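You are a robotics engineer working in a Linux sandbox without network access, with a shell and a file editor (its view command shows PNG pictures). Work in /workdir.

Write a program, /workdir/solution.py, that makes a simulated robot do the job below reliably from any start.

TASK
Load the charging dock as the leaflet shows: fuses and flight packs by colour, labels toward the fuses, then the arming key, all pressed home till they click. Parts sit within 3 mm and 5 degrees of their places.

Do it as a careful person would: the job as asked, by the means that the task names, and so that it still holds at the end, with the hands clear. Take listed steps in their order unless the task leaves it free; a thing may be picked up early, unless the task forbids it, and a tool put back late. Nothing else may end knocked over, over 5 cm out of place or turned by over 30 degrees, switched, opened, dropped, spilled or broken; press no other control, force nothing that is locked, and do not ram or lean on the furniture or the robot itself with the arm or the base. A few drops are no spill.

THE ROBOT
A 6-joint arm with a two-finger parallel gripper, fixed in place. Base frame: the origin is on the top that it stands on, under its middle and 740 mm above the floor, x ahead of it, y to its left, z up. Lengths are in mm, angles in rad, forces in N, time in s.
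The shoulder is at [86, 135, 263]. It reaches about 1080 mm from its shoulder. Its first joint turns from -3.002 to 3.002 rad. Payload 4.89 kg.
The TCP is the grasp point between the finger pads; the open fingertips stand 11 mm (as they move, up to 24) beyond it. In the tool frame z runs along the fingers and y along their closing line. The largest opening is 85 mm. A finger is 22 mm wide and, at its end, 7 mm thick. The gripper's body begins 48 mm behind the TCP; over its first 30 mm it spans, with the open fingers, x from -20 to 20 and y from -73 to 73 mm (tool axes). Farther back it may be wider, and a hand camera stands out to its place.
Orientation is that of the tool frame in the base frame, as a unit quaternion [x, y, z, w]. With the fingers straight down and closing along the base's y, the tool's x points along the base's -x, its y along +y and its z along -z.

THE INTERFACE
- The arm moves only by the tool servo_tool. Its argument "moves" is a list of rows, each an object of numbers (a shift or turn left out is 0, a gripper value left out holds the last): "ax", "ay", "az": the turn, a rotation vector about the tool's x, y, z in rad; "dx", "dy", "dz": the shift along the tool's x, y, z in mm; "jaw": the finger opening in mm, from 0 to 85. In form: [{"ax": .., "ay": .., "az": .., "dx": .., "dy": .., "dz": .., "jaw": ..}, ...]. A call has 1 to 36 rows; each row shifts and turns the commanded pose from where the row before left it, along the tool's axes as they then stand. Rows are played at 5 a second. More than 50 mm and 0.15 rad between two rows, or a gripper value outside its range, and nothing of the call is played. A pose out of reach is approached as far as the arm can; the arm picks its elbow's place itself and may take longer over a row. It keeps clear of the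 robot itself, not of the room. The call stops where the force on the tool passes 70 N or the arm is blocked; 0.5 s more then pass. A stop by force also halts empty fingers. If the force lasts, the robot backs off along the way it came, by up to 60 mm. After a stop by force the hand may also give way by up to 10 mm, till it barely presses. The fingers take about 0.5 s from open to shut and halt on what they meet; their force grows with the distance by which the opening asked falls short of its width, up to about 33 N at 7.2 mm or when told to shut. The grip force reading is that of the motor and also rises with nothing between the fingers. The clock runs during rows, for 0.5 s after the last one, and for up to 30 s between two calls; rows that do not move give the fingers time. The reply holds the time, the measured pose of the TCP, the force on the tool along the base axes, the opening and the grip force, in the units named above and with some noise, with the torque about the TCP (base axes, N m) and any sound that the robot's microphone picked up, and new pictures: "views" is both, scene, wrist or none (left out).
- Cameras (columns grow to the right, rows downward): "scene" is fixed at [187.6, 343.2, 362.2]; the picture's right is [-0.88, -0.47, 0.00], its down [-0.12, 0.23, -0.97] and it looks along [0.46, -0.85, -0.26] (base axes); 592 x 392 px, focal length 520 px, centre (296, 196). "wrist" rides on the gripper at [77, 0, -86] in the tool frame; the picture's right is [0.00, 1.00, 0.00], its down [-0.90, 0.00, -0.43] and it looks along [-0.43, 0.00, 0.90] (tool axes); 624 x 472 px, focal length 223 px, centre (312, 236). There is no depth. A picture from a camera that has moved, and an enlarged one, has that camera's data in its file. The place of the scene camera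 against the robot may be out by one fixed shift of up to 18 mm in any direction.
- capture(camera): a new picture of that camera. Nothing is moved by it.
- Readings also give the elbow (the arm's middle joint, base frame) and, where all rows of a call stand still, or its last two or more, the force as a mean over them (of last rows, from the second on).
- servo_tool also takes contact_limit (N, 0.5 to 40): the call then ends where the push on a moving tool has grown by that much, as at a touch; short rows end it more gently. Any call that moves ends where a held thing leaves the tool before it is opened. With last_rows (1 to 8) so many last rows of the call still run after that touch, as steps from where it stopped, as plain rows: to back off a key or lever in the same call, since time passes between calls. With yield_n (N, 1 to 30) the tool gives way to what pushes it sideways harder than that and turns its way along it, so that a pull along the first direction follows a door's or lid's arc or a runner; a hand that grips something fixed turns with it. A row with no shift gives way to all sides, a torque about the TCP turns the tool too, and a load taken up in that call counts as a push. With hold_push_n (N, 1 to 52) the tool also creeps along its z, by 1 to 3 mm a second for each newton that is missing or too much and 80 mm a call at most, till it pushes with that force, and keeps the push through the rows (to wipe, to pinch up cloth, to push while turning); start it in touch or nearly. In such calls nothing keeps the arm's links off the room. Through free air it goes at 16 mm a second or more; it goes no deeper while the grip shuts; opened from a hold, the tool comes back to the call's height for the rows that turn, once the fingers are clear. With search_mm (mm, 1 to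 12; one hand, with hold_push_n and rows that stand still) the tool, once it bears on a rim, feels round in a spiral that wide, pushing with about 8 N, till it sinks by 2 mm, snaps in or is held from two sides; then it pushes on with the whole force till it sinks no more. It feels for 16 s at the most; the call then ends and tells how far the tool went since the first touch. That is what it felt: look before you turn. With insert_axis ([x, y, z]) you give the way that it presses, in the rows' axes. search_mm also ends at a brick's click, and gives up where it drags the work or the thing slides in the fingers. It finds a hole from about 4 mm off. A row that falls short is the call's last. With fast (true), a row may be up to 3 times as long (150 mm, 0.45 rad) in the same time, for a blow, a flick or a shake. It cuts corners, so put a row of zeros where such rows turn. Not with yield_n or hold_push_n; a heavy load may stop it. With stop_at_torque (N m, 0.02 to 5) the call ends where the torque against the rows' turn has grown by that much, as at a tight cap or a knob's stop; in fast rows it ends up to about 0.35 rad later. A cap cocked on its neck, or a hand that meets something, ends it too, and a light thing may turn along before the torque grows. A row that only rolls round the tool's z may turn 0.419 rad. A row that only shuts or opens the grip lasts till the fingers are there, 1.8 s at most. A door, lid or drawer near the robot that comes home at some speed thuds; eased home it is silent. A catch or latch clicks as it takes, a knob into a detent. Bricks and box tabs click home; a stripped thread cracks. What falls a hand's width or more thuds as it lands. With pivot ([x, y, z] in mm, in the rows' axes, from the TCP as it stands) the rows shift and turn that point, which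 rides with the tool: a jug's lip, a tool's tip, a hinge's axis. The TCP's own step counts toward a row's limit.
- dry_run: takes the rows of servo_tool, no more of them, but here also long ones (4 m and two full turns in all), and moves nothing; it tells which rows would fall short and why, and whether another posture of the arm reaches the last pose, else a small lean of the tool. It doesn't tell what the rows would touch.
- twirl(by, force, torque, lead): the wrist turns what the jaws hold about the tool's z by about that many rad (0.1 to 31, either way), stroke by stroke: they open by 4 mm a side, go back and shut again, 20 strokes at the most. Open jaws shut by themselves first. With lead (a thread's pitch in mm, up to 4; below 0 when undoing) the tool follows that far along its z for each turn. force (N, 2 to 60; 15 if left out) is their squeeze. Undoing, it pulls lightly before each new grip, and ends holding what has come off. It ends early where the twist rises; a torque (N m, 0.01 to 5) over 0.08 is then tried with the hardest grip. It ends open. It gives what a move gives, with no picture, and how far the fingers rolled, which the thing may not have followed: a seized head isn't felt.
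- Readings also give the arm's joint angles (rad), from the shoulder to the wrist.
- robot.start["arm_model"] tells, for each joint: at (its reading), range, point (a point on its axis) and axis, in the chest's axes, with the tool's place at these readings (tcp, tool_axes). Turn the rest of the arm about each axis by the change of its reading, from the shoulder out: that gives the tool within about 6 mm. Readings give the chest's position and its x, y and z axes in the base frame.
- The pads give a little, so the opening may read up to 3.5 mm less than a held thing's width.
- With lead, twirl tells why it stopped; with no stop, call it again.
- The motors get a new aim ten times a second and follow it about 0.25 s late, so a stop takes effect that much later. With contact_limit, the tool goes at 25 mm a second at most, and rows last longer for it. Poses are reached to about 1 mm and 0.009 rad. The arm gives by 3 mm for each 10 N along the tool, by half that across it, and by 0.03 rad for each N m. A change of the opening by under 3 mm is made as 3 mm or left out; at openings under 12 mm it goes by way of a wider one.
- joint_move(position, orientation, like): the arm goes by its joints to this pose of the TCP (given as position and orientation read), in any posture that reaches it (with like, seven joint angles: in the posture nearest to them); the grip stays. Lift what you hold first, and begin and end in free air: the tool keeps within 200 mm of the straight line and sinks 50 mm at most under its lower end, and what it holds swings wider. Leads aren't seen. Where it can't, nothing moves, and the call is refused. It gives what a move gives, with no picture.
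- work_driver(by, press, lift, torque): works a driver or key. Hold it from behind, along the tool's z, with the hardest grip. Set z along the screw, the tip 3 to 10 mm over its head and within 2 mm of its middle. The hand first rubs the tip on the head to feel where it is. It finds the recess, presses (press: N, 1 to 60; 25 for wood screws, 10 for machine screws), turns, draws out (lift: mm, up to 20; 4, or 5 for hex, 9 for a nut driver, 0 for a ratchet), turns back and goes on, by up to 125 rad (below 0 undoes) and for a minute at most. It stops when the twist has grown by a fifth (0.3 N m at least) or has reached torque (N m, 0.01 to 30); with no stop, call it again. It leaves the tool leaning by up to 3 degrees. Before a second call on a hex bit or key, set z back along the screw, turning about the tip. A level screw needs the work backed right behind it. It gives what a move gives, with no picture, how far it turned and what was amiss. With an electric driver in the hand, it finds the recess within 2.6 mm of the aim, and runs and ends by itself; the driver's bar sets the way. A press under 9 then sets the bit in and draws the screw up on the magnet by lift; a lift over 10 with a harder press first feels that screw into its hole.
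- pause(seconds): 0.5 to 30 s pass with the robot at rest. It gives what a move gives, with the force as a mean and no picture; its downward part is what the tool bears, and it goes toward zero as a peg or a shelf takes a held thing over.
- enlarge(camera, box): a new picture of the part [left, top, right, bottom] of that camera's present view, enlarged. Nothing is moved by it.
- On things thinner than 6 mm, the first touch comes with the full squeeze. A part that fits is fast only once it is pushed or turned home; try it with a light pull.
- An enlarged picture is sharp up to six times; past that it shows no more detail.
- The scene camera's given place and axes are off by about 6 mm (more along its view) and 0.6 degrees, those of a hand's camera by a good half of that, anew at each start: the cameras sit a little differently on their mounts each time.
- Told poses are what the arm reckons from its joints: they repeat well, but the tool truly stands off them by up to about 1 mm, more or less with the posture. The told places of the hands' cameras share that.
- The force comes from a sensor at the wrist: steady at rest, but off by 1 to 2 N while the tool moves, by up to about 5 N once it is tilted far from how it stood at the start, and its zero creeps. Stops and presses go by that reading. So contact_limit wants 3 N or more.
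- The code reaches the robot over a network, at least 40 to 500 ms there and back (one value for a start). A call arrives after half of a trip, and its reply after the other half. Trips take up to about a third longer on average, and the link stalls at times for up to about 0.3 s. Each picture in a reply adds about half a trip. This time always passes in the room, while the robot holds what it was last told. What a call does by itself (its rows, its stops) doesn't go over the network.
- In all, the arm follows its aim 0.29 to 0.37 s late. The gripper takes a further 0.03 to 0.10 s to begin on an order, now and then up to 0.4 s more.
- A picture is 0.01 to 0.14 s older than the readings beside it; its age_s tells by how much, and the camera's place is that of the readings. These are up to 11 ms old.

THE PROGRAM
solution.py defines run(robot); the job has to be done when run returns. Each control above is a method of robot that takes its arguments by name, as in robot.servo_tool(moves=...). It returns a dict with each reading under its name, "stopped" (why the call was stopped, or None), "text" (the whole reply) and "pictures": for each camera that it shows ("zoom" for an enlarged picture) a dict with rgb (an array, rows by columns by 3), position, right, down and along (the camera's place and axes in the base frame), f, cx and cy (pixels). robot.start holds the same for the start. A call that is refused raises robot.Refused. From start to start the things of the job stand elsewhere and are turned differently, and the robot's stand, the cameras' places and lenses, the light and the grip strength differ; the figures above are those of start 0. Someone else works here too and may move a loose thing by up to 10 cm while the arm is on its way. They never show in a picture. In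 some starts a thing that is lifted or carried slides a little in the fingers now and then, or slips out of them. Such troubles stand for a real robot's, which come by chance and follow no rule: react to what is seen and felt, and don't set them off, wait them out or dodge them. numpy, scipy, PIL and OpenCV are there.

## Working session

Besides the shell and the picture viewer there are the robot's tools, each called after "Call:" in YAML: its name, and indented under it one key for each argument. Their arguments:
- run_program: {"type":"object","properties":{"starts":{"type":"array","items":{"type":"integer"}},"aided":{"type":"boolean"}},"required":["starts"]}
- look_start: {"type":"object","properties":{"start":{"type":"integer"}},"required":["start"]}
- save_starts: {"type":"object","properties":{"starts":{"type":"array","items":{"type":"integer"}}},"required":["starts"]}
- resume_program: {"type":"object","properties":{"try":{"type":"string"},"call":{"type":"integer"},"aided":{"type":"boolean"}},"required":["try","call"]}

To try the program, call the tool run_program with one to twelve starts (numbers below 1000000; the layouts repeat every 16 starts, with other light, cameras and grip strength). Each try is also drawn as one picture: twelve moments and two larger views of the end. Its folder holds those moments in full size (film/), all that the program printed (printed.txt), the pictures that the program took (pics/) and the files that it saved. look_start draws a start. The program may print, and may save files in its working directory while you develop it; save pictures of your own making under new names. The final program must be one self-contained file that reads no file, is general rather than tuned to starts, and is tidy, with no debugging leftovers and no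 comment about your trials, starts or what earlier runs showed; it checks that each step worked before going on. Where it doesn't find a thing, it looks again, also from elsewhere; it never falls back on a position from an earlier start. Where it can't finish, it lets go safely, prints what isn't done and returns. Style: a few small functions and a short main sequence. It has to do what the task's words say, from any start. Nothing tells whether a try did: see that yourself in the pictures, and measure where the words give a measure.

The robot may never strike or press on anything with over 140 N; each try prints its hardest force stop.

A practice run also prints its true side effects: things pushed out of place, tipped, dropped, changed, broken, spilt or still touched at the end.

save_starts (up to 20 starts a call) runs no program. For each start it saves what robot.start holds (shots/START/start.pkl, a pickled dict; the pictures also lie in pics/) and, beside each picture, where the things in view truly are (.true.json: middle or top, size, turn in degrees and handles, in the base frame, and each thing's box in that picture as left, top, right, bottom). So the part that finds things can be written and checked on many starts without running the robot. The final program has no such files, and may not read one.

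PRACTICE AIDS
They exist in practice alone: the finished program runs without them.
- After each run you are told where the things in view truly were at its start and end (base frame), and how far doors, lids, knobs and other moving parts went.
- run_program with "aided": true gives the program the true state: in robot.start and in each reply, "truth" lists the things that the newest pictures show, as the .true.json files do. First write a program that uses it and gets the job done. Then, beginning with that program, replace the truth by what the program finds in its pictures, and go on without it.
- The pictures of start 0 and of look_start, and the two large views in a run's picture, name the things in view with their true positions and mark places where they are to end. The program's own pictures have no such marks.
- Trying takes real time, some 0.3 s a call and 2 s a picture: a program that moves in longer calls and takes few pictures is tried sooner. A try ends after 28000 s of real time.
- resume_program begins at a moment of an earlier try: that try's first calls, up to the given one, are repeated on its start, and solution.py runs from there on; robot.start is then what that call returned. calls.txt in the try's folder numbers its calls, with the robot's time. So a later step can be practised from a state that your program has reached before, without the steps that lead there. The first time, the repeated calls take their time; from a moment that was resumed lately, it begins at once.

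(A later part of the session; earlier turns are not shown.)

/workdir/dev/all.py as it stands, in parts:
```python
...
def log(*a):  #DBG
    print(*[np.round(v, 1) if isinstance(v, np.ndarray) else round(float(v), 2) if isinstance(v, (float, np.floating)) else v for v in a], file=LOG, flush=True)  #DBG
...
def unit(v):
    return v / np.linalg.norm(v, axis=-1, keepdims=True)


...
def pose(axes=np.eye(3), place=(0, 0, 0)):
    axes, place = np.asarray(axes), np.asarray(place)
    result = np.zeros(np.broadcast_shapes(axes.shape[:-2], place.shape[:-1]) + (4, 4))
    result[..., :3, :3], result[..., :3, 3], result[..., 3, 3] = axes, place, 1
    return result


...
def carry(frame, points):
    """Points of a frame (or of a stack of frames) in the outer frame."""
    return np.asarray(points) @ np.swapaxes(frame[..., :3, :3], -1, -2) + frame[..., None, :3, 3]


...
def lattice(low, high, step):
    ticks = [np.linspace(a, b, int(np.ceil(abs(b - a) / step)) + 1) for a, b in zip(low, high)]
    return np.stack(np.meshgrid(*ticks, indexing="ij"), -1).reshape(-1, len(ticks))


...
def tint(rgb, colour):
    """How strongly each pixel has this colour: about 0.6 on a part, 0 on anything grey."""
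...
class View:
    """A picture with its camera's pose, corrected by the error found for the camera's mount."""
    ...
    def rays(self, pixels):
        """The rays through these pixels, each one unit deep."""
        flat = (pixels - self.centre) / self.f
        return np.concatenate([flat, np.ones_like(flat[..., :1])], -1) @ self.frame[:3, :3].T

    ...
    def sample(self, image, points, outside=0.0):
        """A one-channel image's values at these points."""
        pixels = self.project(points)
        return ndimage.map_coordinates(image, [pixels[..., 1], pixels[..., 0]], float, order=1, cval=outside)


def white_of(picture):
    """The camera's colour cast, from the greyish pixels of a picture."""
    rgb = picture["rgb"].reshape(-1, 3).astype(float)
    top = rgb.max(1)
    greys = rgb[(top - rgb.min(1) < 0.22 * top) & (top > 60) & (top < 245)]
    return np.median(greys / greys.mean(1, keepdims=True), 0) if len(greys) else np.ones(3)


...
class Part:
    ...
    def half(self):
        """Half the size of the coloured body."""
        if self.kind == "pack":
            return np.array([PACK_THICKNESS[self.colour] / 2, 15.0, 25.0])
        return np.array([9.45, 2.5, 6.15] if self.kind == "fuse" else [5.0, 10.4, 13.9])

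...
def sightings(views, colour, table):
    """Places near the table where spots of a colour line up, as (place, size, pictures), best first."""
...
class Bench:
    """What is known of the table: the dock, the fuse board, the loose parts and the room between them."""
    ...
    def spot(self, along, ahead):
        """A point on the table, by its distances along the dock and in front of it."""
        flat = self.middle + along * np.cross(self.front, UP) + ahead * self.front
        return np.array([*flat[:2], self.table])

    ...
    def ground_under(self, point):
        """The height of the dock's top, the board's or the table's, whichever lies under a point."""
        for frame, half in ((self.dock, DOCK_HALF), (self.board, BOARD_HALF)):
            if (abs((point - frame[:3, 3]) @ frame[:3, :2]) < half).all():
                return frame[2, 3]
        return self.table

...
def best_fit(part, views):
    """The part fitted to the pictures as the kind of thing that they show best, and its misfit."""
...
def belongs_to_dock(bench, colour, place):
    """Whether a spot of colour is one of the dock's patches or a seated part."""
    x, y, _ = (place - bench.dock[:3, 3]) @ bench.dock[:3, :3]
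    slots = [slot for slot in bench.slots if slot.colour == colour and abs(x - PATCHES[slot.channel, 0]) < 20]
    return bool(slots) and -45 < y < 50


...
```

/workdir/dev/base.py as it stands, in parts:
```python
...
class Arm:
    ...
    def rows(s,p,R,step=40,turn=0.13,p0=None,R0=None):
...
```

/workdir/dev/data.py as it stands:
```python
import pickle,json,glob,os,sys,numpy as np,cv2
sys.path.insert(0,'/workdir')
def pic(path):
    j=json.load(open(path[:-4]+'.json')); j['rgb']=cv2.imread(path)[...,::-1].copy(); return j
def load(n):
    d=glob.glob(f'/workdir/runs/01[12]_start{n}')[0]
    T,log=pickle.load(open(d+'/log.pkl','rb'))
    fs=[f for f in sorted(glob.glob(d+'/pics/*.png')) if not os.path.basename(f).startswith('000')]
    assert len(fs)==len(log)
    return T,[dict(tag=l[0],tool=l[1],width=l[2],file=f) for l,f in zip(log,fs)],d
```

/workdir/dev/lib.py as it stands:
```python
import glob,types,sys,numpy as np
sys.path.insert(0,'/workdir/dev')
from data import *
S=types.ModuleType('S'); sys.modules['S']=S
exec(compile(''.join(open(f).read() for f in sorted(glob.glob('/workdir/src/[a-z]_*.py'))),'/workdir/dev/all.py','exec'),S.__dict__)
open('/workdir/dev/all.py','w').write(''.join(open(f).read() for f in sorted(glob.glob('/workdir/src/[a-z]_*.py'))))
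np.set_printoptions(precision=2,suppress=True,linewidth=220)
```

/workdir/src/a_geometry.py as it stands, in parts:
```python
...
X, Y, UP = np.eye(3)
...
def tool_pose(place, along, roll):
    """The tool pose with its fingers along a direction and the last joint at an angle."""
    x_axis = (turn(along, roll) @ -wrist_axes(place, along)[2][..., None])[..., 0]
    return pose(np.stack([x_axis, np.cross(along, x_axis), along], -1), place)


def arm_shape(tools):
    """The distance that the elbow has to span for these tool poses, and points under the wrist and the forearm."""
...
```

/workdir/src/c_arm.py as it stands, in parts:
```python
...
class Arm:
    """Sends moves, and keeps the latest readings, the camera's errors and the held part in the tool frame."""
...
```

View /tmp/o.png

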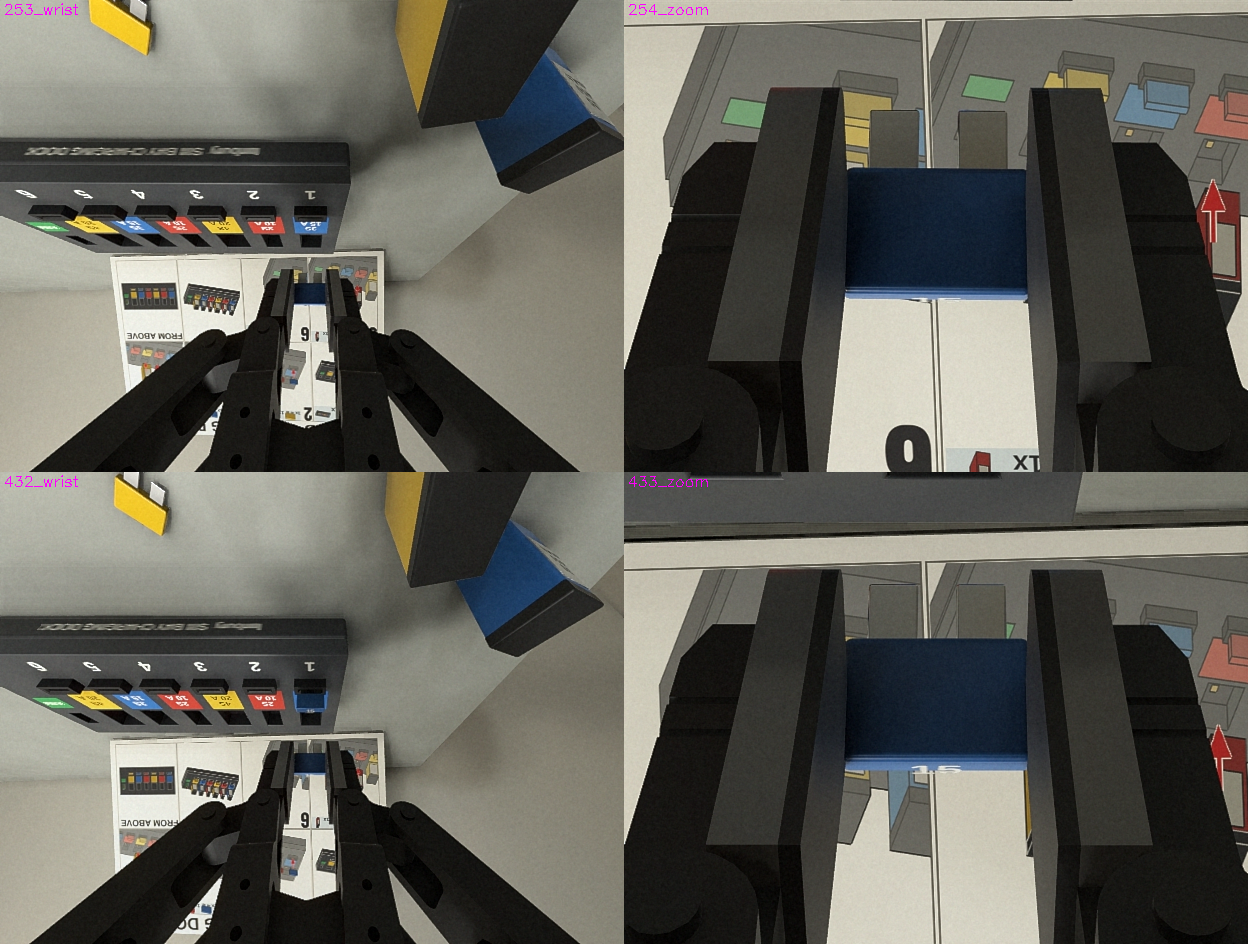

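```bash
cd /workdir && cat > dev/t17.py <<'E'
from lib import *
import time,re
W=pickle.load(open('/workdir/dev/worlds.pkl','rb'))
for n,lo in ((34,5),(35,5),(36,5),(45,5)):
    d=f'/workdir/runs/013_start{n}'
    line=[l for l in open(d+'/log.txt') if l.startswith('calibrated')][0]
    v=np.array(re.findall(r'-?\d+\.\d*',line),float); mount=v[3:9]
    fs=sorted(glob.glob(d+'/pics/*_wrist.png')); ps=[pic(f) for f in fs[:14]]; w=np.median([S.white_of(p) for p in ps],0)
    vs=[S.View(p,w,mount) for p in ps[7:14]]
    dock,cols,board,parts=W[n%16+16]; B=S.Bench(dock,cols,board); ax=np.cross(B.front,S.UP)
    t0=time.time(); rows=[]
    for col in S.COLOURS+('green',):
        for place,size,seen in S.sightings(vs,col,B.table):
            o=place-B.middle
            if S.belongs_to_dock(B,col,place): continue
            p,sc=S.best_fit(S.Part('fuse',col,S.pose(place=place)),seen)
            if sc>1.3: continue
            m=[q for q in parts if q[1]==col and np.linalg.norm(q[2][:3,3]-p.place)<14]
            pts=S.carry(p.frame,S.lattice(-p.half*.6,p.half*.6,p.half.max()/3))
            fill=np.array([(v.sample(v.tint(col),pts)>.15).mean() for v in seen])
            o=p.place-B.middle
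            rows.append((sc,f"{'REAL' if m and m[0][0]==p.kind else 'near' if m else '----'} {col} {p.kind} sc {sc:.2f} n {len(seen)} size {size:.0f} at {o@ax:.0f},{o@B.front:.0f},{p.place[2]-B.table:.0f} fill {np.median(fill):.2f} tilt {abs(p.frame[2,2]):.2f} moved {np.linalg.norm(p.place-place):.0f}"))
    print(n,time.time()-t0); print('\n'.join(r[1] for r in sorted(rows)))
E
python3 dev/t17.py
```

```text
34 38.42212915420532
---- blue pack sc 0.34 n 2 size 4 at -89,-177,20 fill 0.33 tilt 0.86 moved 51
REAL red fuse sc 0.34 n 5 size 15 at -31,216,11 fill 1.00 tilt 0.00 moved 0
---- blue pack sc 0.34 n 3 size 9 at 97,-141,60 fill 0.27 tilt 0.89 moved 21
REAL yellow pack sc 0.34 n 2 size 25 at 244,195,16 fill 0.62 tilt 1.00 moved 12
---- blue pack sc 0.37 n 3 size 13 at -107,-155,37 fill 0.40 tilt 0.38 moved 12
REAL blue pack sc 0.40 n 4 size 30 at 250,-47,25 fill 0.57 tilt 1.00 moved 17
REAL red pack sc 0.40 n 5 size 30 at 67,107,25 fill 0.85 tilt 1.00 moved 8
REAL yellow fuse sc 0.40 n 3 size 15 at 28,111,2 fill 1.00 tilt 0.00 moved 0
---- red pack sc 0.41 n 4 size 7 at 55,-140,63 fill 0.03 tilt 0.67 moved 16
---- blue pack sc 0.41 n 3 size 13 at -166,-155,41 fill 0.32 tilt 0.84 moved 10
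---- blue pack sc 0.42 n 4 size 12 at 153,-139,53 fill 0.15 tilt 0.87 moved 26
REAL blue fuse sc 0.42 n 5 size 15 at 31,295,4 fill 1.00 tilt 0.00 moved 1
---- blue fuse sc 0.43 n 2 size 4 at -160,-141,54 fill 0.96 tilt 0.98 moved 9
---- yellow pack sc 0.43 n 3 size 4 at 148,-170,38 fill 0.18 tilt 0.28 moved 24
---- red pack sc 0.45 n 3 size 13 at -121,-160,44 fill 0.37 tilt 0.86 moved 9
---- yellow fuse sc 0.48 n 5 size 11 at 143,-136,23 fill 0.88 tilt 0.42 moved 6
REAL green key sc 0.49 n 5 size 20 at -154,83,13 fill 0.97 tilt 1.00 moved 2
---- red fuse sc 0.53 n 5 size 9 at -154,83,30 fill 0.30 tilt 0.00 moved 8
---- yellow fuse sc 0.53 n 3 size 10 at -133,-144,58 fill 0.57 tilt 0.99 moved 13
---- yellow fuse sc 0.53 n 5 size 4 at -157,83,18 fill 0.10 tilt 0.00 moved 12
---- red fuse sc 0.53 n 4 size 6 at 161,-156,50 fill 0.12 tilt 1.00 moved 9
REAL red pack sc 0.61 n 4 size 24 at 164,228,27 fill 0.56 tilt 1.00 moved 22
REAL red fuse sc 0.61 n 5 size 16 at -119,140,2 fill 1.00 tilt 0.00 moved 3
REAL blue fuse sc 0.62 n 5 size 16 at -74,125,3 fill 1.00 tilt 0.00 moved 1
REAL yellow fuse sc 0.75 n 5 size 10 at -100,291,5 fill 0.80 tilt 1.00 moved 3
---- yellow pack sc 0.75 n 3 size 8 at -251,162,20 fill 0.07 tilt 0.28 moved 28
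---- yellow pack sc 0.76 n 3 size 15 at -244,233,39 fill 0.27 tilt 1.00 moved 6
---- yellow pack sc 0.77 n 2 size 20 at -239,166,58 fill 0.26 tilt 1.00 moved 21
---- yellow pack sc 0.80 n 3 size 11 at -287,212,35 fill 0.32 tilt 1.00 moved 5
REAL blue pack sc 0.81 n 4 size 28 at 56,248,26 fill 0.50 tilt 1.00 moved 19
---- red pack sc 0.83 n 3 size 14 at -137,-136,64 fill 0.18 tilt 0.89 moved 23
---- yellow fuse sc 0.87 n 3 size 9 at -281,221,28 fill 0.45 tilt 0.00 moved 5
---- yellow fuse sc 0.88 n 4 size 6 at -310,212,28 fill 0.53 tilt 0.00 moved 7
---- yellow pack sc 0.88 n 4 size 18 at 82,190,3 fill 0.58 tilt 1.00 moved 3
---- green key sc 0.90 n 3 size 18 at -290,216,61 fill 0.12 tilt 0.33 moved 16
---- yellow pack sc 0.91 n 2 size 4 at -259,155,112 fill 0.17 tilt 1.00 moved 80
---- red fuse sc 0.92 n 4 size 12 at 182,-143,30 fill 0.97 tilt 1.00 moved 2
---- blue pack sc 0.96 n 4 size 6 at 170,-181,33 fill 0.08 tilt 0.37 moved 32
---- red pack sc 0.97 n 5 size 6 at 149,-155,35 fill 0.07 tilt 0.20 moved 18
---- yellow fuse sc 1.00 n 5 size 15 at 85,-136,31 fill 1.00 tilt 1.00 moved 4
---- yellow pack sc 1.01 n 3 size 17 at -306,236,29 fill 0.13 tilt 1.00 moved 7
---- yellow pack sc 1.01 n 3 size 6 at -236,213,57 fill 0.08 tilt 1.00 moved 28
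---- yellow fuse sc 1.02 n 3 size 11 at -174,-140,49 fill 0.60 tilt 0.00 moved 9
---- yellow pack sc 1.02 n 4 size 5 at -243,212,59 fill 0.10 tilt 1.00 moved 29
---- yellow pack sc 1.02 n 3 size 6 at -238,167,48 fill 0.15 tilt 1.00 moved 33
---- yellow pack sc 1.03 n 2 size 3 at -301,163,77 fill 0.03 tilt 1.00 moved 46
---- yellow pack sc 1.06 n 4 size 18 at -232,186,42 fill 0.19 tilt 0.17 moved 14
---- green key sc 1.06 n 2 size 11 at -226,151,54 fill 0.23 tilt 0.00 moved 27
---- yellow fuse sc 1.07 n 4 size 15 at -240,146,45 fill 0.65 tilt 0.00 moved 14
---- green key sc 1.08 n 2 size 6 at -261,197,-28 fill 0.26 tilt 0.00 moved 63
---- yellow pack sc 1.10 n 3 size 6 at -295,227,44 fill 0.10 tilt 1.00 moved 20
---- yellow pack sc 1.11 n 4 size 16 at -295,162,46 fill 0.17 tilt 1.00 moved 12
---- yellow fuse sc 1.14 n 3 size 10 at 197,-148,37 fill 0.70 tilt 1.00 moved 7
---- yellow fuse sc 1.14 n 3 size 7 at -296,183,44 fill 0.28 tilt 0.00 moved 11
---- green key sc 1.15 n 4 size 10 at -229,152,49 fill 0.24 tilt 0.00 moved 32
---- yellow pack sc 1.15 n 2 size 14 at -322,179,25 fill 0.24 tilt 1.00 moved 11
---- red pack sc 1.16 n 3 size 16 at 173,-162,43 fill 0.33 tilt 0.00 moved 9
---- yellow pack sc 1.20 n 3 size 8 at 81,-155,21 fill 0.40 tilt 0.00 moved 28
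---- yellow fuse sc 1.21 n 3 size 6 at -302,210,35 fill 0.35 tilt 0.00 moved 7
---- blue fuse sc 1.21 n 4 size 6 at 99,-139,44 fill 0.45 tilt 0.00 moved 9
---- yellow fuse sc 1.22 n 3 size 6 at 189,-145,51 fill 0.53 tilt 1.00 moved 11
---- green key sc 1.23 n 2 size 5 at -186,141,46 fill 0.14 tilt 0.00 moved 29
35 42.55794954299927
REAL yellow pack sc 0.28 n 2 size 15 at 138,316,22 fill 0.28 tilt 1.00 moved 27
---- yellow pack sc 0.31 n 2 size 28 at 147,134,10 fill 0.92 tilt 1.00 moved 2
---- red pack sc 0.33 n 2 size 11 at -64,-209,43 fill 0.17 tilt 0.15 moved 21
---- blue pack sc 0.33 n 2 size 11 at -114,-223,15 fill 0.12 tilt 0.28 moved 38
---- yellow pack sc 0.34 n 2 size 11 at -212,-295,-25 fill 0.22 tilt 0.41 moved 47
---- blue pack sc 0.34 n 3 size 12 at -129,-198,41 fill 0.22 tilt 0.30 moved 10
REAL red fuse sc 0.35 n 5 size 15 at -127,256,4 fill 1.00 tilt 0.00 moved 1
---- yellow pack sc 0.35 n 2 size 10 at -150,-281,0 fill 0.27 tilt 0.60 moved 9
---- red pack sc 0.38 n 3 size 6 at 123,-200,14 fill 0.08 tilt 0.41 moved 51
REAL red pack sc 0.38 n 5 size 24 at -13,178,28 fill 0.60 tilt 1.00 moved 11
REAL yellow fuse sc 0.38 n 4 size 15 at 29,120,3 fill 1.00 tilt 0.00 moved 3
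---- blue pack sc 0.40 n 3 size 4 at -168,-224,41 fill 0.18 tilt 0.80 moved 31
---- red fuse sc 0.41 n 3 size 12 at -153,-193,57 fill 0.95 tilt 1.00 moved 20
---- blue pack sc 0.42 n 3 size 4 at -123,-219,25 fill 0.20 tilt 0.39 moved 37
REAL yellow fuse sc 0.44 n 4 size 13 at -194,195,23 fill 1.00 tilt 1.00 moved 1
---- blue fuse sc 0.44 n 3 size 12 at 155,-154,30 fill 1.00 tilt 0.08 moved 3
REAL red pack sc 0.45 n 5 size 31 at 57,193,27 fill 0.93 tilt 1.00 moved 7
REAL red fuse sc 0.45 n 6 size 15 at -180,148,13 fill 1.00 tilt 0.00 moved 1
---- yellow pack sc 0.46 n 3 size 5 at 124,-197,29 fill 0.13 tilt 0.32 moved 38
---- red fuse sc 0.48 n 3 size 6 at 153,-170,46 fill 0.38 tilt 0.67 moved 4
---- red pack sc 0.48 n 2 size 12 at -59,-214,46 fill 0.22 tilt 0.15 moved 15
---- red fuse sc 0.48 n 3 size 13 at 176,-152,34 fill 1.00 tilt 0.09 moved 1
---- yellow fuse sc 0.52 n 2 size 10 at -176,-225,38 fill 0.70 tilt 1.00 moved 4
REAL blue fuse sc 0.55 n 4 size 15 at -255,258,4 fill 1.00 tilt 0.00 moved 2
---- red pack sc 0.55 n 3 size 17 at 168,-180,55 fill 0.47 tilt 0.86 moved 9
---- red pack sc 0.57 n 3 size 4 at -130,-183,59 fill 0.35 tilt 0.26 moved 29
REAL green key sc 0.58 n 7 size 20 at -171,22,15 fill 0.92 tilt 1.00 moved 3
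REAL blue fuse sc 0.59 n 6 size 15 at -127,145,13 fill 1.00 tilt 0.00 moved 2
---- yellow pack sc 0.63 n 4 size 15 at 79,-148,61 fill 0.24 tilt 0.86 moved 28
---- blue pack sc 0.63 n 3 size 12 at -177,-228,36 fill 0.25 tilt 0.49 moved 23
---- yellow fuse sc 0.63 n 3 size 11 at 136,-152,30 fill 0.97 tilt 0.92 moved 1
---- red fuse sc 0.65 n 7 size 9 at -171,23,32 fill 0.25 tilt 0.00 moved 6
---- yellow fuse sc 0.69 n 3 size 10 at 193,-156,39 fill 0.82 tilt 0.95 moved 4
REAL blue pack sc 0.70 n 5 size 27 at -56,278,27 fill 0.23 tilt 1.00 moved 22
---- yellow pack sc 0.72 n 4 size 13 at -372,113,22 fill 0.27 tilt 0.43 moved 14
---- yellow pack sc 0.74 n 3 size 18 at -317,127,27 fill 0.22 tilt 0.64 moved 12
---- green key sc 0.75 n 2 size 4 at -268,94,6 fill 0.18 tilt 1.00 moved 14
---- yellow pack sc 0.77 n 4 size 19 at -311,84,19 fill 0.28 tilt 0.33 moved 23
---- red fuse sc 0.80 n 3 size 13 at -126,-192,57 fill 0.93 tilt 1.00 moved 18
---- red fuse sc 0.83 n 2 size 12 at -45,-226,48 fill 0.56 tilt 0.00 moved 7
---- yellow pack sc 0.83 n 3 size 6 at -317,133,41 fill 0.13 tilt 0.63 moved 15
---- blue pack sc 0.85 n 2 size 12 at -57,-290,-3 fill 0.37 tilt 0.88 moved 13
---- blue fuse sc 0.88 n 4 size 6 at 95,-168,54 fill 0.62 tilt 0.00 moved 18
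---- red fuse sc 0.89 n 5 size 5 at -127,-190,58 fill 0.95 tilt 1.00 moved 11
---- yellow pack sc 0.89 n 3 size 17 at -403,128,13 fill 0.15 tilt 1.00 moved 27
---- blue fuse sc 0.89 n 3 size 9 at 95,-169,54 fill 0.68 tilt 0.00 moved 14
---- red fuse sc 0.90 n 4 size 7 at 52,-168,42 fill 0.23 tilt 0.00 moved 7
---- yellow pack sc 0.91 n 2 size 10 at -110,-277,-3 fill 0.13 tilt 0.27 moved 14
REAL yellow pack sc 0.92 n 3 size 24 at 137,315,22 fill 0.47 tilt 1.00 moved 13
---- yellow fuse sc 0.92 n 5 size 14 at -306,62,43 fill 0.65 tilt 1.00 moved 8
---- yellow pack sc 0.92 n 2 size 4 at -305,88,106 fill 0.20 tilt 1.00 moved 76
---- yellow pack sc 0.95 n 2 size 4 at -309,86,100 fill 0.10 tilt 1.00 moved 69
---- yellow pack sc 0.95 n 3 size 6 at -368,115,61 fill 0.13 tilt 1.00 moved 34
---- yellow pack sc 0.96 n 3 size 15 at -371,52,-0 fill 0.27 tilt 1.00 moved 39
---- green key sc 0.97 n 3 size 8 at -286,83,104 fill 0.18 tilt 1.00 moved 111
---- yellow pack sc 1.00 n 4 size 14 at -392,71,13 fill 0.15 tilt 1.00 moved 26
---- red fuse sc 1.01 n 3 size 13 at -152,-208,46 fill 0.60 tilt 0.00 moved 8
---- green key sc 1.05 n 2 size 10 at -198,118,77 fill 0.27 tilt 1.00 moved 49
---- blue fuse sc 1.06 n 3 size 7 at 154,-163,59 fill 0.28 tilt 0.00 moved 14
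---- green key sc 1.11 n 2 size 5 at -268,138,31 fill 0.41 tilt 0.00 moved 11
---- yellow fuse sc 1.13 n 4 size 15 at -323,147,45 fill 0.48 tilt 1.00 moved 15
---- green key sc 1.14 n 2 size 7 at -228,33,37 fill 0.27 tilt 1.00 moved 33
---- yellow pack sc 1.17 n 3 size 6 at -311,128,74 fill 0.15 tilt 1.00 moved 49
---- yellow fuse sc 1.25 n 3 size 5 at -365,109,45 fill 0.30 tilt 1.00 moved 31
---- yellow fuse sc 1.25 n 3 size 8 at 68,-168,53 fill 0.80 tilt 1.00 moved 10
---- yellow pack sc 1.28 n 3 size 6 at -376,122,48 fill 0.10 tilt 1.00 moved 20
---- green key sc 1.29 n 2 size 6 at -257,81,90 fill 0.26 tilt 0.00 moved 92
36 39.15802597999573
REAL red fuse sc 0.31 n 5 size 15 at -167,151,2 fill 1.00 tilt 0.00 moved 0
REAL yellow pack sc 0.32 n 2 size 29 at 110,123,26 fill 0.55 tilt 1.00 moved 11
---- yellow fuse sc 0.32 n 2 size 5 at -361,248,29 fill 0.59 tilt 1.00 moved 9
REAL yellow fuse sc 0.33 n 3 size 15 at -91,172,10 fill 1.00 tilt 0.00 moved 9
---- yellow pack sc 0.34 n 3 size 4 at -270,94,-42 fill 0.02 tilt 0.53 moved 117
---- yellow pack sc 0.34 n 3 size 11 at -766,210,-11 fill 0.22 tilt 0.74 moved 87
---- yellow pack sc 0.35 n 2 size 10 at -376,-148,-14 fill 0.15 tilt 0.20 moved 115
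---- red pack sc 0.36 n 3 size 6 at -48,-236,27 fill 0.07 tilt 0.80 moved 40
REAL blue fuse sc 0.37 n 4 size 15 at -132,219,9 fill 1.00 tilt 0.08 moved 2
REAL yellow fuse sc 0.37 n 4 size 15 at -155,247,11 fill 1.00 tilt 0.00 moved 0
---- yellow pack sc 0.37 n 3 size 5 at -44,-237,45 fill 0.02 tilt 0.87 moved 33
---- red pack sc 0.38 n 3 size 7 at -116,-178,29 fill 0.13 tilt 0.89 moved 23
---- yellow pack sc 0.38 n 2 size 11 at -344,-73,36 fill 0.15 tilt 0.10 moved 17
---- yellow pack sc 0.39 n 2 size 6 at -350,230,12 fill 0.09 tilt 0.05 moved 62
---- blue pack sc 0.39 n 3 size 6 at -23,-221,50 fill 0.33 tilt 0.14 moved 8
---- blue pack sc 0.39 n 3 size 12 at -1,-179,47 fill 0.32 tilt 0.39 moved 33
---- blue pack sc 0.40 n 4 size 13 at -263,-103,54 fill 0.35 tilt 0.65 moved 9
REAL red pack sc 0.40 n 4 size 31 at 32,134,24 fill 0.68 tilt 1.00 moved 11
REAL blue pack sc 0.42 n 2 size 27 at 172,107,26 fill 0.59 tilt 1.00 moved 9
REAL red pack sc 0.46 n 4 size 25 at 65,201,27 fill 0.73 tilt 1.00 moved 13
---- blue pack sc 0.47 n 3 size 9 at -77,-195,41 fill 0.23 tilt 0.86 moved 6
---- red pack sc 0.47 n 2 size 11 at -209,-155,43 fill 0.13 tilt 0.24 moved 12
---- yellow fuse sc 0.49 n 4 size 12 at -27,-196,24 fill 0.90 tilt 0.41 moved 2
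REAL yellow pack sc 0.51 n 3 size 18 at 127,226,18 fill 0.72 tilt 1.00 moved 4
REAL green key sc 0.54 n 5 size 18 at -184,91,13 fill 0.80 tilt 1.00 moved 2
REAL blue pack sc 0.57 n 4 size 30 at 23,238,24 fill 0.68 tilt 1.00 moved 8
REAL blue fuse sc 0.57 n 3 size 11 at -110,253,19 fill 0.97 tilt 1.00 moved 4
---- red pack sc 0.62 n 3 size 13 at -284,-108,36 fill 0.40 tilt 0.55 moved 16
REAL red fuse sc 0.62 n 4 size 14 at -72,210,10 fill 1.00 tilt 0.00 moved 2
---- yellow pack sc 0.63 n 3 size 18 at -301,199,58 fill 0.23 tilt 1.00 moved 23
---- red fuse sc 0.63 n 3 size 11 at -281,-98,50 fill 0.93 tilt 1.00 moved 5
---- yellow pack sc 0.69 n 3 size 8 at -347,261,19 fill 0.13 tilt 0.60 moved 17
---- red fuse sc 0.71 n 5 size 8 at -184,91,28 fill 0.50 tilt 0.00 moved 7
---- red fuse sc 0.72 n 4 size 13 at -295,-81,56 fill 0.95 tilt 0.00 moved 12
---- yellow pack sc 0.72 n 4 size 14 at -294,242,49 fill 0.03 tilt 0.66 moved 37
---- blue fuse sc 0.73 n 4 size 13 at -306,-76,56 fill 0.95 tilt 0.00 moved 12
---- yellow fuse sc 0.76 n 6 size 14 at -313,179,40 fill 0.65 tilt 1.00 moved 11
---- yellow pack sc 0.76 n 2 size 5 at -316,178,78 fill 0.17 tilt 1.00 moved 53
---- yellow pack sc 0.77 n 3 size 6 at -349,268,32 fill 0.08 tilt 0.43 moved 13
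---- green key sc 0.78 n 2 size 6 at -644,182,52 fill 0.57 tilt 0.00 moved 42
---- green key sc 0.79 n 2 size 11 at -644,182,52 fill 0.57 tilt 0.00 moved 11
---- red fuse sc 0.79 n 4 size 12 at 5,-218,31 fill 0.90 tilt 0.00 moved 3
---- yellow pack sc 0.85 n 3 size 17 at -291,240,58 fill 0.13 tilt 1.00 moved 20
---- yellow fuse sc 0.87 n 4 size 6 at -358,247,22 fill 0.25 tilt 0.00 moved 4
---- red pack sc 0.92 n 2 size 17 at -18,-250,33 fill 0.47 tilt 0.00 moved 18
---- yellow fuse sc 0.94 n 3 size 11 at 18,-229,35 fill 0.78 tilt 1.00 moved 5
---- yellow pack sc 0.97 n 2 size 4 at -300,249,46 fill 0.09 tilt 1.00 moved 22
---- yellow pack sc 0.98 n 2 size 5 at -358,264,48 fill 0.17 tilt 1.00 moved 21
---- green key sc 1.01 n 4 size 8 at -229,169,123 fill 0.12 tilt 0.00 moved 114
---- red fuse sc 1.03 n 4 size 6 at -24,-217,49 fill 0.25 tilt 1.00 moved 7
---- green key sc 1.05 n 2 size 6 at -641,185,51 fill 0.48 tilt 1.00 moved 78
---- yellow fuse sc 1.10 n 3 size 9 at -92,-170,55 fill 0.72 tilt 1.00 moved 13
---- yellow fuse sc 1.10 n 3 size 15 at -80,-174,31 fill 1.00 tilt 1.00 moved 2
---- yellow pack sc 1.11 n 2 size 5 at -361,219,59 fill 0.23 tilt 1.00 moved 29
---- green key sc 1.11 n 2 size 7 at -233,174,37 fill 0.19 tilt 1.00 moved 8
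---- yellow pack sc 1.11 n 4 size 15 at -362,200,21 fill 0.16 tilt 1.00 moved 20
---- green key sc 1.11 n 2 size 8 at -347,-64,46 fill 0.07 tilt 0.00 moved 9
---- green key sc 1.11 n 2 size 5 at -190,175,70 fill 0.26 tilt 0.00 moved 85
---- yellow fuse sc 1.12 n 3 size 14 at -371,223,39 fill 0.28 tilt 0.00 moved 13
---- yellow pack sc 1.16 n 3 size 16 at -363,275,28 fill 0.17 tilt 1.00 moved 9
---- yellow pack sc 1.17 n 3 size 5 at -296,249,45 fill 0.07 tilt 1.00 moved 19
---- green key sc 1.18 n 2 size 8 at -262,191,8 fill 0.17 tilt 1.00 moved 9
---- blue fuse sc 1.19 n 3 size 6 at -68,-185,39 fill 0.57 tilt 1.00 moved 5
---- green key sc 1.20 n 3 size 4 at -250,174,27 fill 0.32 tilt 0.00 moved 36
---- green key sc 1.20 n 3 size 4 at -298,210,122 fill 0.02 tilt 0.00 moved 102
---- green key sc 1.23 n 3 size 17 at -288,221,83 fill 0.10 tilt 1.00 moved 63
---- green key sc 1.25 n 2 size 5 at -533,171,90 fill 0.25 tilt 1.00 moved 114
45 26.360342502593994
REAL yellow fuse sc 0.27 n 3 size 11 at -127,256,22 fill 0.88 tilt 1.00 moved 4
REAL yellow fuse sc 0.31 n 4 size 15 at 57,125,3 fill 1.00 tilt 0.00 moved 1
---- blue pack sc 0.31 n 2 size 5 at -175,-145,20 fill 0.10 tilt 0.47 moved 34
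REAL blue pack sc 0.32 n 2 size 22 at 178,196,19 fill 0.52 tilt 1.00 moved 18
---- yellow pack sc 0.33 n 2 size 21 at 171,134,8 fill 0.58 tilt 1.00 moved 7
REAL red fuse sc 0.33 n 4 size 15 at -110,228,10 fill 1.00 tilt 0.00 moved 1
---- yellow pack sc 0.36 n 2 size 3 at -186,-166,8 fill 0.14 tilt 0.36 moved 58
---- red pack sc 0.36 n 2 size 11 at 163,-218,-3 fill 0.33 tilt 0.26 moved 34
REAL yellow pack sc 0.38 n 2 size 23 at 258,187,16 fill 0.50 tilt 1.00 moved 13
REAL red fuse sc 0.41 n 4 size 15 at 48,275,3 fill 1.00 tilt 0.00 moved 1
---- red fuse sc 0.43 n 5 size 9 at -162,73,30 fill 0.53 tilt 0.00 moved 8
REAL green key sc 0.44 n 5 size 20 at -162,73,14 fill 0.78 tilt 1.00 moved 3
REAL blue fuse sc 0.50 n 5 size 15 at -77,310,2 fill 1.00 tilt 0.00 moved 1
REAL red pack sc 0.51 n 4 size 31 at 7,123,25 fill 0.78 tilt 1.00 moved 8
REAL blue fuse sc 0.55 n 5 size 16 at -129,132,2 fill 1.00 tilt 0.00 moved 0
REAL red pack sc 0.57 n 3 size 27 at 121,256,26 fill 0.82 tilt 1.00 moved 9
---- yellow pack sc 0.64 n 2 size 6 at -312,211,69 fill 0.12 tilt 1.00 moved 44
REAL blue pack sc 0.67 n 3 size 26 at 93,201,24 fill 0.73 tilt 1.00 moved 17
---- yellow pack sc 0.75 n 4 size 5 at -312,216,43 fill 0.03 tilt 0.63 moved 23
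---- red fuse sc 0.77 n 3 size 4 at -160,-132,59 fill 0.62 tilt 1.00 moved 13
---- blue pack sc 0.85 n 2 size 7 at 88,-180,38 fill 0.16 tilt 0.19 moved 13
---- yellow fuse sc 0.86 n 3 size 15 at -251,234,28 fill 0.40 tilt 0.00 moved 18
---- yellow pack sc 0.90 n 2 size 17 at -327,232,35 fill 0.29 tilt 1.00 moved 1
---- yellow fuse sc 0.91 n 4 size 5 at -329,206,25 fill 0.51 tilt 0.00 moved 7
---- yellow pack sc 0.93 n 4 size 15 at -333,169,31 fill 0.20 tilt 1.00 moved 6
---- red fuse sc 0.95 n 2 size 7 at 41,-171,51 fill 0.24 tilt 1.00 moved 6
---- yellow fuse sc 0.96 n 2 size 5 at -289,160,27 fill 0.35 tilt 0.00 moved 9
---- yellow fuse sc 0.99 n 3 size 6 at -240,210,36 fill 0.95 tilt 0.97 moved 15
---- blue pack sc 0.99 n 2 size 6 at -171,-187,-9 fill 0.09 tilt 0.94 moved 15
---- yellow pack sc 1.00 n 3 size 16 at -314,162,50 fill 0.08 tilt 1.00 moved 19
---- yellow pack sc 1.06 n 4 size 13 at -306,210,47 fill 0.12 tilt 1.00 moved 12
---- yellow fuse sc 1.07 n 4 size 15 at -261,142,39 fill 0.66 tilt 1.00 moved 7
---- yellow pack sc 1.08 n 4 size 6 at -256,207,56 fill 0.07 tilt 1.00 moved 29
---- yellow pack sc 1.15 n 5 size 18 at -253,205,41 fill 0.15 tilt 1.00 moved 8
---- green key sc 1.18 n 2 size 8 at 44,-162,27 fill 0.36 tilt 0.00 moved 10
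---- yellow pack sc 1.24 n 5 size 19 at -259,166,31 fill 0.12 tilt 1.00 moved 12
---- yellow pack sc 1.29 n 3 size 4 at -254,152,82 fill 0.13 tilt 1.00 moved 57
```

```bash
cd /workdir && cat > dev/sets.py <<'E'
from lib import *
import re
W=pickle.load(open('/workdir/dev/worlds.pkl','rb')); cal=pickle.load(open('/workdir/dev/cal.pkl','rb'))
def sets():
    for n in (34,35,36,45):
        d=f'/workdir/runs/013_start{n}'
        line=[l for l in open(d+'/log.txt') if l.startswith('calibrated')][0]
        mount=np.array(re.findall(r'-?\d+\.\d*',line),float)[3:9]
        fs=sorted(glob.glob(d+'/pics/*_wrist.png')); ps=[pic(f) for f in fs[:14]]; w=np.median([S.white_of(p) for p in ps],0)
        dock,cols,board,parts=W[n%16+16]
        yield n,S.Bench(dock,cols,board),[S.Part(*p) for p in parts],[S.View(p,w,mount) for p in ps[7:14]],[S.View(p,w,mount) for p in ps[1:7]]
    for n in range(16,32):
        T,L,d=load(n); w,dock,mount=cal[n]; dock,cols,board,parts=W[n]
        yield n,S.Bench(dock,cols,board),[S.Part(*p) for p in parts],[S.View(pic(l['file']),w,mount) for l in L if l['tag']=='survey'],[]
E
cat > dev/t18.py <<'E'
from sets import *
def sightings(views, colour, table):
    spots=[]
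    for i,view in enumerate(views):
        m=np.uint8(view.tint(colour)>0.2)
        for c in cv2.findContours(m,cv2.RETR_EXTERNAL,cv2.CHAIN_APPROX_NONE)[0]:
            if len(c)<6: continue
            h=cv2.convexHull(c); f=np.zeros_like(m); cv2.fillConvexPoly(f,h,1); a=f.sum(); sol=(f&m).sum()/a
            if sol<SOL: continue
            spots.append((i,view.place,view.rays(np.argwhere(f).mean(0)[::-1]),np.sqrt(a)/view.f))
    spots = [spot for spot in spots if S.unit(spot[2])[2] < -0.4]
    if not spots: return
    owner, origin, ray, angle = map(np.array, zip(*spots))
    depth = (table + np.arange(2, 71, 3) - origin[:, 2:]) / ray[:, 2:]
    size = angle * depth[:, 4] / np.sqrt(np.linalg.norm(ray, axis=1))
    places = (origin[:, None] + depth[..., None] * ray[:, None]).reshape(-1, 3)
    along = places @ S.unit(ray).T - (origin * S.unit(ray)).sum(1)
    miss = S.cdist(places, origin, "sqeuclidean") - along ** 2
    votes = np.maximum(1 - miss / (2 + 0.35 * np.minimum(size, 40)) ** 2, 0)
    while True:
        per_view = np.stack([votes[:, owner == i].max(1, initial=0) for i in range(len(views))], 1)
        best = per_view.sum(1).argmax()
        if per_view[best].sum() < 1.7: return
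        used = votes[best] > 0
        yield places[best], np.percentile(size[used], 75), per_view[best].sum()
        votes[:, used] = 0
SOL=float(sys.argv[1])
for n,B,parts,vs,more in sets():
    got={}; bad=[]; ax=np.cross(B.front,S.UP)
    for col in S.COLOURS+('green',):
        for place,size,v in sightings(vs+more,col,B.table):
            o=place-B.middle; h=place[2]-B.ground_under(place)
            if S.belongs_to_dock(B,col,place): continue
            m=[p for p in parts if p.colour==col and np.linalg.norm(p.place-place)<(30 if p.kind=='pack' else 12)]
            if m: got.setdefault(m[0],f'{m[0].kind[0]}{size:.0f}/{h:.0f}/{v:.0f}/{np.linalg.norm(m[0].place-place):.0f}')
            elif size>8 and h<(36 if size>16 else 20): bad.append(f'{col[0]}{size:.0f}/{h:.0f}/{v:.0f}@{o@ax:.0f},{o@B.front:.0f}')
    print(n,13-len(got),' '.join(sorted(g for g in got.values() if g[0]=='p' or int(g[1:].split('/')[0])<11 or int(g.split('/')[1])>16)),'  BAD',' '.join(bad))
E
python3 dev/t18.py 0.7
```

```text
34 0 f10/8/6/3 p27/14/4/11 p30/14/3/12 p32/11/4/15 p32/17/6/9 p34/8/3/17 p42/29/6/8   BAD y17/35/7@-251,147 y10/11/2@-276,184
35 0 f13/18/5/5 k21/17/12/3 p21/14/2/17 p30/14/9/11 p32/14/6/11 p34/20/7/5 p36/26/4/6 p38/23/5/2   BAD 
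36 0 p27/23/3/11 p31/14/6/12 p33/14/6/11 p34/17/4/12 p36/20/4/7 p36/20/6/5   BAD y11/20/2@-699,195 g9/2/3@-288,133 g9/8/2@-291,128 g8/20/2@-252,218
45 1 p31/14/6/11 p31/20/5/5 p32/14/6/11 p36/23/3/4 p36/26/4/9   BAD y16/35/8@-266,142
16 2 p22/2/2/24 p29/17/3/8 p34/23/2/9 p34/29/4/6 p38/29/4/11   BAD y14/11/4@-157,279
17 1 k21/17/6/4 p20/2/2/24 p30/17/4/11 p33/17/3/9 p35/20/2/5 p35/23/3/6 p36/11/3/15   BAD 
18 1 f9/11/4/5 p24/2/3/23 p25/5/3/20 p30/17/4/9 p31/11/3/15 p32/17/4/8   BAD 
19 1 f12/18/6/4 p27/11/4/14 p28/2/2/24 p28/8/2/18 p29/14/4/11 p33/29/4/10   BAD b30/-1/3@27,-42 b30/35/2@170,-46 r29/35/2@134,-45 y30/-1/3@-9,-41 y29/-1/2@99,-44 g19/-1/4@-47,-43
20 0 p23/2/2/24 p27/2/2/26 p29/2/2/23 p30/20/3/5 p34/20/3/5 p37/20/3/6   BAD 
21 0 k23/17/5/3 p22/2/2/23 p27/11/2/16 p30/8/3/18 p32/17/3/9 p33/14/3/12 p35/23/2/3   BAD r11/11/2@20,-266 g8/11/2@-264,139
22 1 p29/11/3/14 p29/17/3/9 p30/17/3/8 p35/20/5/5 p37/26/3/5   BAD 
23 1 k23/20/5/6 p27/2/3/24 p28/8/2/18 p29/20/4/5 p31/14/3/12 p32/17/2/8   BAD 
24 4 p30/17/4/8 p33/29/3/9   BAD 
25 1 f14/18/5/4 k23/17/6/4 p29/11/3/14 p30/23/3/2 p33/14/3/11 p33/14/3/13 p5/2/2/25   BAD 
26 1 p30/11/4/14 p31/2/2/23 p34/17/3/9 p36/23/3/6 p39/26/4/5   BAD g8/2/2@-292,71
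27 1 k22/17/6/4 p23/2/2/26 p34/23/2/3 p35/23/4/3 p36/14/4/11 p36/20/5/6   BAD y12/5/2@-356,166
28 2 p29/17/4/8 p31/26/4/8 p36/26/2/5 p39/26/4/6   BAD 
29 1 f11/18/4/4 p29/14/3/11 p32/17/4/8 p32/20/2/7 p33/23/2/5 p35/23/5/2   BAD 
30 2 p26/26/2/15 p29/17/2/8 p32/14/3/12 p36/23/3/3   BAD y16/35/5@-308,89
31 1 p20/35/2/15 p22/8/3/18 p29/26/2/8 p31/11/2/14 p37/26/2/4   BAD y16/35/3@110,-148 y10/11/2@-334,175
```

```bash
cd /workdir && cat src/a_geometry.py src/b_vision.py src/c_arm.py > solution.py && cat >> solution.py <<'E'

def run(robot):
    arm = Arm(robot)
    first = True
    for heading in (0.0, -0.6):
      for z in (15, 110, 200):
        for lean, roll in ((0, 0), (0, -1.75), (0, 2.6), (0.4, -1.75), (-0.4, -1.75)):
            out = []
            for r in (480, 420, 370, 330, 290):
                d = np.array([np.cos(heading), np.sin(heading), 0])
                goal = tool_pose(r * d + z * UP, np.sin(lean) * d - np.cos(lean) * UP, float(roll))
                at = arm.tool
                spin = Rotation.from_matrix(at[:3, :3].T @ goal[:3, :3]).as_rotvec()
                values = np.concatenate([(goal - at)[:3, 3] @ at[:3, :3], spin])
                t = robot.dry_run(moves=[dict(zip(("dx", "dy", "dz", "ax", "ay", "az"), values.tolist()))])["text"]
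                short = "short" in t and "no row" not in t.lower()
                if first and (r == 480 or r == 290): print(t)
                if r == 290: first = False
                out.append(f"{r}:{arm_shape(goal)[0]:.0f}:{len(t)}")
                if r in (370, 290) and z == 200 and lean == 0 and roll < 0: print("   ", t[:400])
            print(heading, z, lean, roll, *out)
E
```

```text
(no output)
```

Call:
run_program:
  starts: [34]

```text
start 34: the program ran to its end; ended at 38 s after 150 calls; force stops 0; side effects: none; picture: runs/014_start34/film.png
truly, at the start (base frame, mm): charging dock middle [682.0, -217.0, 22.0], turned -172.0 degrees; blue fuse middle [595.0, -106.0, 3.0], turned -98.0 degrees; blue flight pack middle [936.0, -230.0, 29.0], turned -168.0 degrees; red fuse middle [624.0, -8.0, 11.0], turned -81.0 degrees; red flight pack middle [734.0, -103.0, 29.0], turned 41.0 degrees; yellow fuse middle [542.0, 56.0, 10.0], turned 167.0 degrees; yellow flight pack middle [893.0, 7.0, 29.0], turned 157.0 degrees; red fuse middle [543.0, -99.0, 3.0], turned 154.0 degrees; red flight pack middle [812.0, 30.0, 29.0], turned -136.0 degrees; blue fuse middle [672.0, 81.0, 3.0], turned -16.0 degrees; blue flight pack middle [704.0, 35.0, 29.0], turned 6.0 degrees; yellow fuse middle [692.0, -105.0, 3.0], turned 98.0 degrees; yellow flight pack middle [739.0, -18.0, 29.0], turned 126.0 degrees; arming key middle [518.0, -158.0, 21.0], turned -18.0 degrees; folded teal t-shirt middle [383.0, -85.0, 31.0], turned -179.0 degrees; folded teal t-shirt middle [376.0, -89.0, 10.0], turned 179.0 degrees
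truly, at the end (base frame, mm): charging dock middle [682.0, -217.0, 22.0], turned -172.0 degrees; blue fuse middle [595.0, -106.0, 3.0], turned -98.0 degrees; blue flight pack middle [936.0, -230.0, 29.0], turned -168.0 degrees; red fuse middle [624.0, -8.0, 11.0], turned -81.0 degrees; red flight pack middle [734.0, -103.0, 29.0], turned 41.0 degrees; yellow fuse middle [542.0, 56.0, 10.0], turned 167.0 degrees; yellow flight pack middle [893.0, 7.0, 29.0], turned 157.0 degrees; red fuse middle [543.0, -99.0, 3.0], turned 154.0 degrees; red flight pack middle [812.0, 30.0, 29.0], turned -136.0 degrees; blue fuse middle [672.0, 81.0, 3.0], turned -16.0 degrees; blue flight pack middle [704.0, 35.0, 29.0], turned 6.0 degrees; yellow fuse middle [692.0, -105.0, 3.0], turned 98.0 degrees; yellow flight pack middle [739.0, -18.0, 29.0], turned 126.0 degrees; arming key middle [518.0, -158.0, 21.0], turned -18.0 degrees; folded teal t-shirt middle [383.0, -85.0, 31.0], turned -179.0 degrees; folded teal t-shirt middle [376.0, -89.0, 10.0], turned 179.0 degrees
would fall short: row 1 (row 1: the arm would meet the robot's body; short by 122.0 mm and 0.192 rad; no clear posture reaches the last pose from here; it does with the tool turned by [-0.035, 0.262, 0.0] rad about the base axes)
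0.0 15 0 0 480:298:21 420:234:21 370:180:21 330:135:228 290:87:229
0.0 15 0 -1.75 480:298:21 420:234:21 370:180:21 330:135:229 290:87:151
0.0 15 0 2.6 480:298:21 420:234:21 370:180:21 330:135:228 290:87:151
0.0 15 0.4 -1.75 480:213:21 420:148:232 370:93:151 330:54:232 290:84:232
0.0 15 -0.4 -1.75 480:404:21 420:342:21 370:289:21 330:246:21 290:202:21
0.0 110 0 0 480:311:21 420:250:21 370:200:21 330:161:21 290:124:228
0.0 110 0 -1.75 480:311:21 420:250:21 370:200:21 330:161:21 290:124:229
0.0 110 0 2.6 480:311:21 420:250:21 370:200:21 330:161:21 290:124:234
0.0 110 0.4 -1.75 480:206:21 420:140:231 370:84:150 330:47:232 290:100:232
0.0 110 -0.4 -1.75 480:418:21 420:358:21 370:308:21 330:268:21 290:228:21
0.0 200 0 0 480:348:21 420:295:21 370:254:21 330:224:21 290:199:21
    every row is in reach
    every row is in reach
0.0 200 0 -1.75 480:348:21 420:295:21 370:254:21 330:224:21 290:199:21
0.0 200 0 2.6 480:348:21 420:295:21 370:254:21 330:224:21 290:199:156
0.0 200 0.4 -1.75 480:238:21 420:185:21 370:148:232 330:135:232 290:172:231
0.0 200 -0.4 -1.75 480:450:21 420:394:21 370:349:21 330:315:21 290:281:21
-0.6 15 0 0 480:311:21 420:247:21 370:193:21 330:149:227 290:103:226
-0.6 15 0 -1.75 480:311:21 420:247:21 370:193:21 330:149:227 290:103:149
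-0.6 15 0 2.6 480:311:156 420:247:156 370:193:156 330:149:156 290:103:156
-0.6 15 0.4 -1.75 480:225:21 420:160:21 370:105:150 330:61:231 290:47:232
-0.6 15 -0.4 -1.75 480:416:21 420:353:21 370:301:21 330:258:21 290:215:21
-0.6 110 0 0 480:323:21 420:263:21 370:213:21 330:173:21 290:136:227
-0.6 110 0 -1.75 480:323:21 420:263:21 370:213:21 330:173:21 290:136:229
-0.6 110 0 2.6 480:323:156 420:263:156 370:213:156 330:173:156 290:136:232
-0.6 110 0.4 -1.75 480:219:21 420:154:21 370:99:150 330:59:150 290:68:229
-0.6 110 -0.4 -1.75 480:429:21 420:369:21 370:319:21 330:279:21 290:239:21
-0.6 200 0 0 480:358:21 420:305:21 370:263:21 330:233:21 290:206:21
    every row is in reach
    every row is in reach
-0.6 200 0 -1.75 480:358:21 420:305:21 370:263:21 330:233:21 290:206:21
-0.6 200 0 2.6 480:358:156 420:305:156 370:263:156 330:233:156 290:206:156
-0.6 200 0.4 -1.75 480:250:21 420:196:21 370:159:21 330:141:231 290:153:230
-0.6 200 -0.4 -1.75 480:460:21 420:404:21 370:359:21 330:324:21 290:290:21
```

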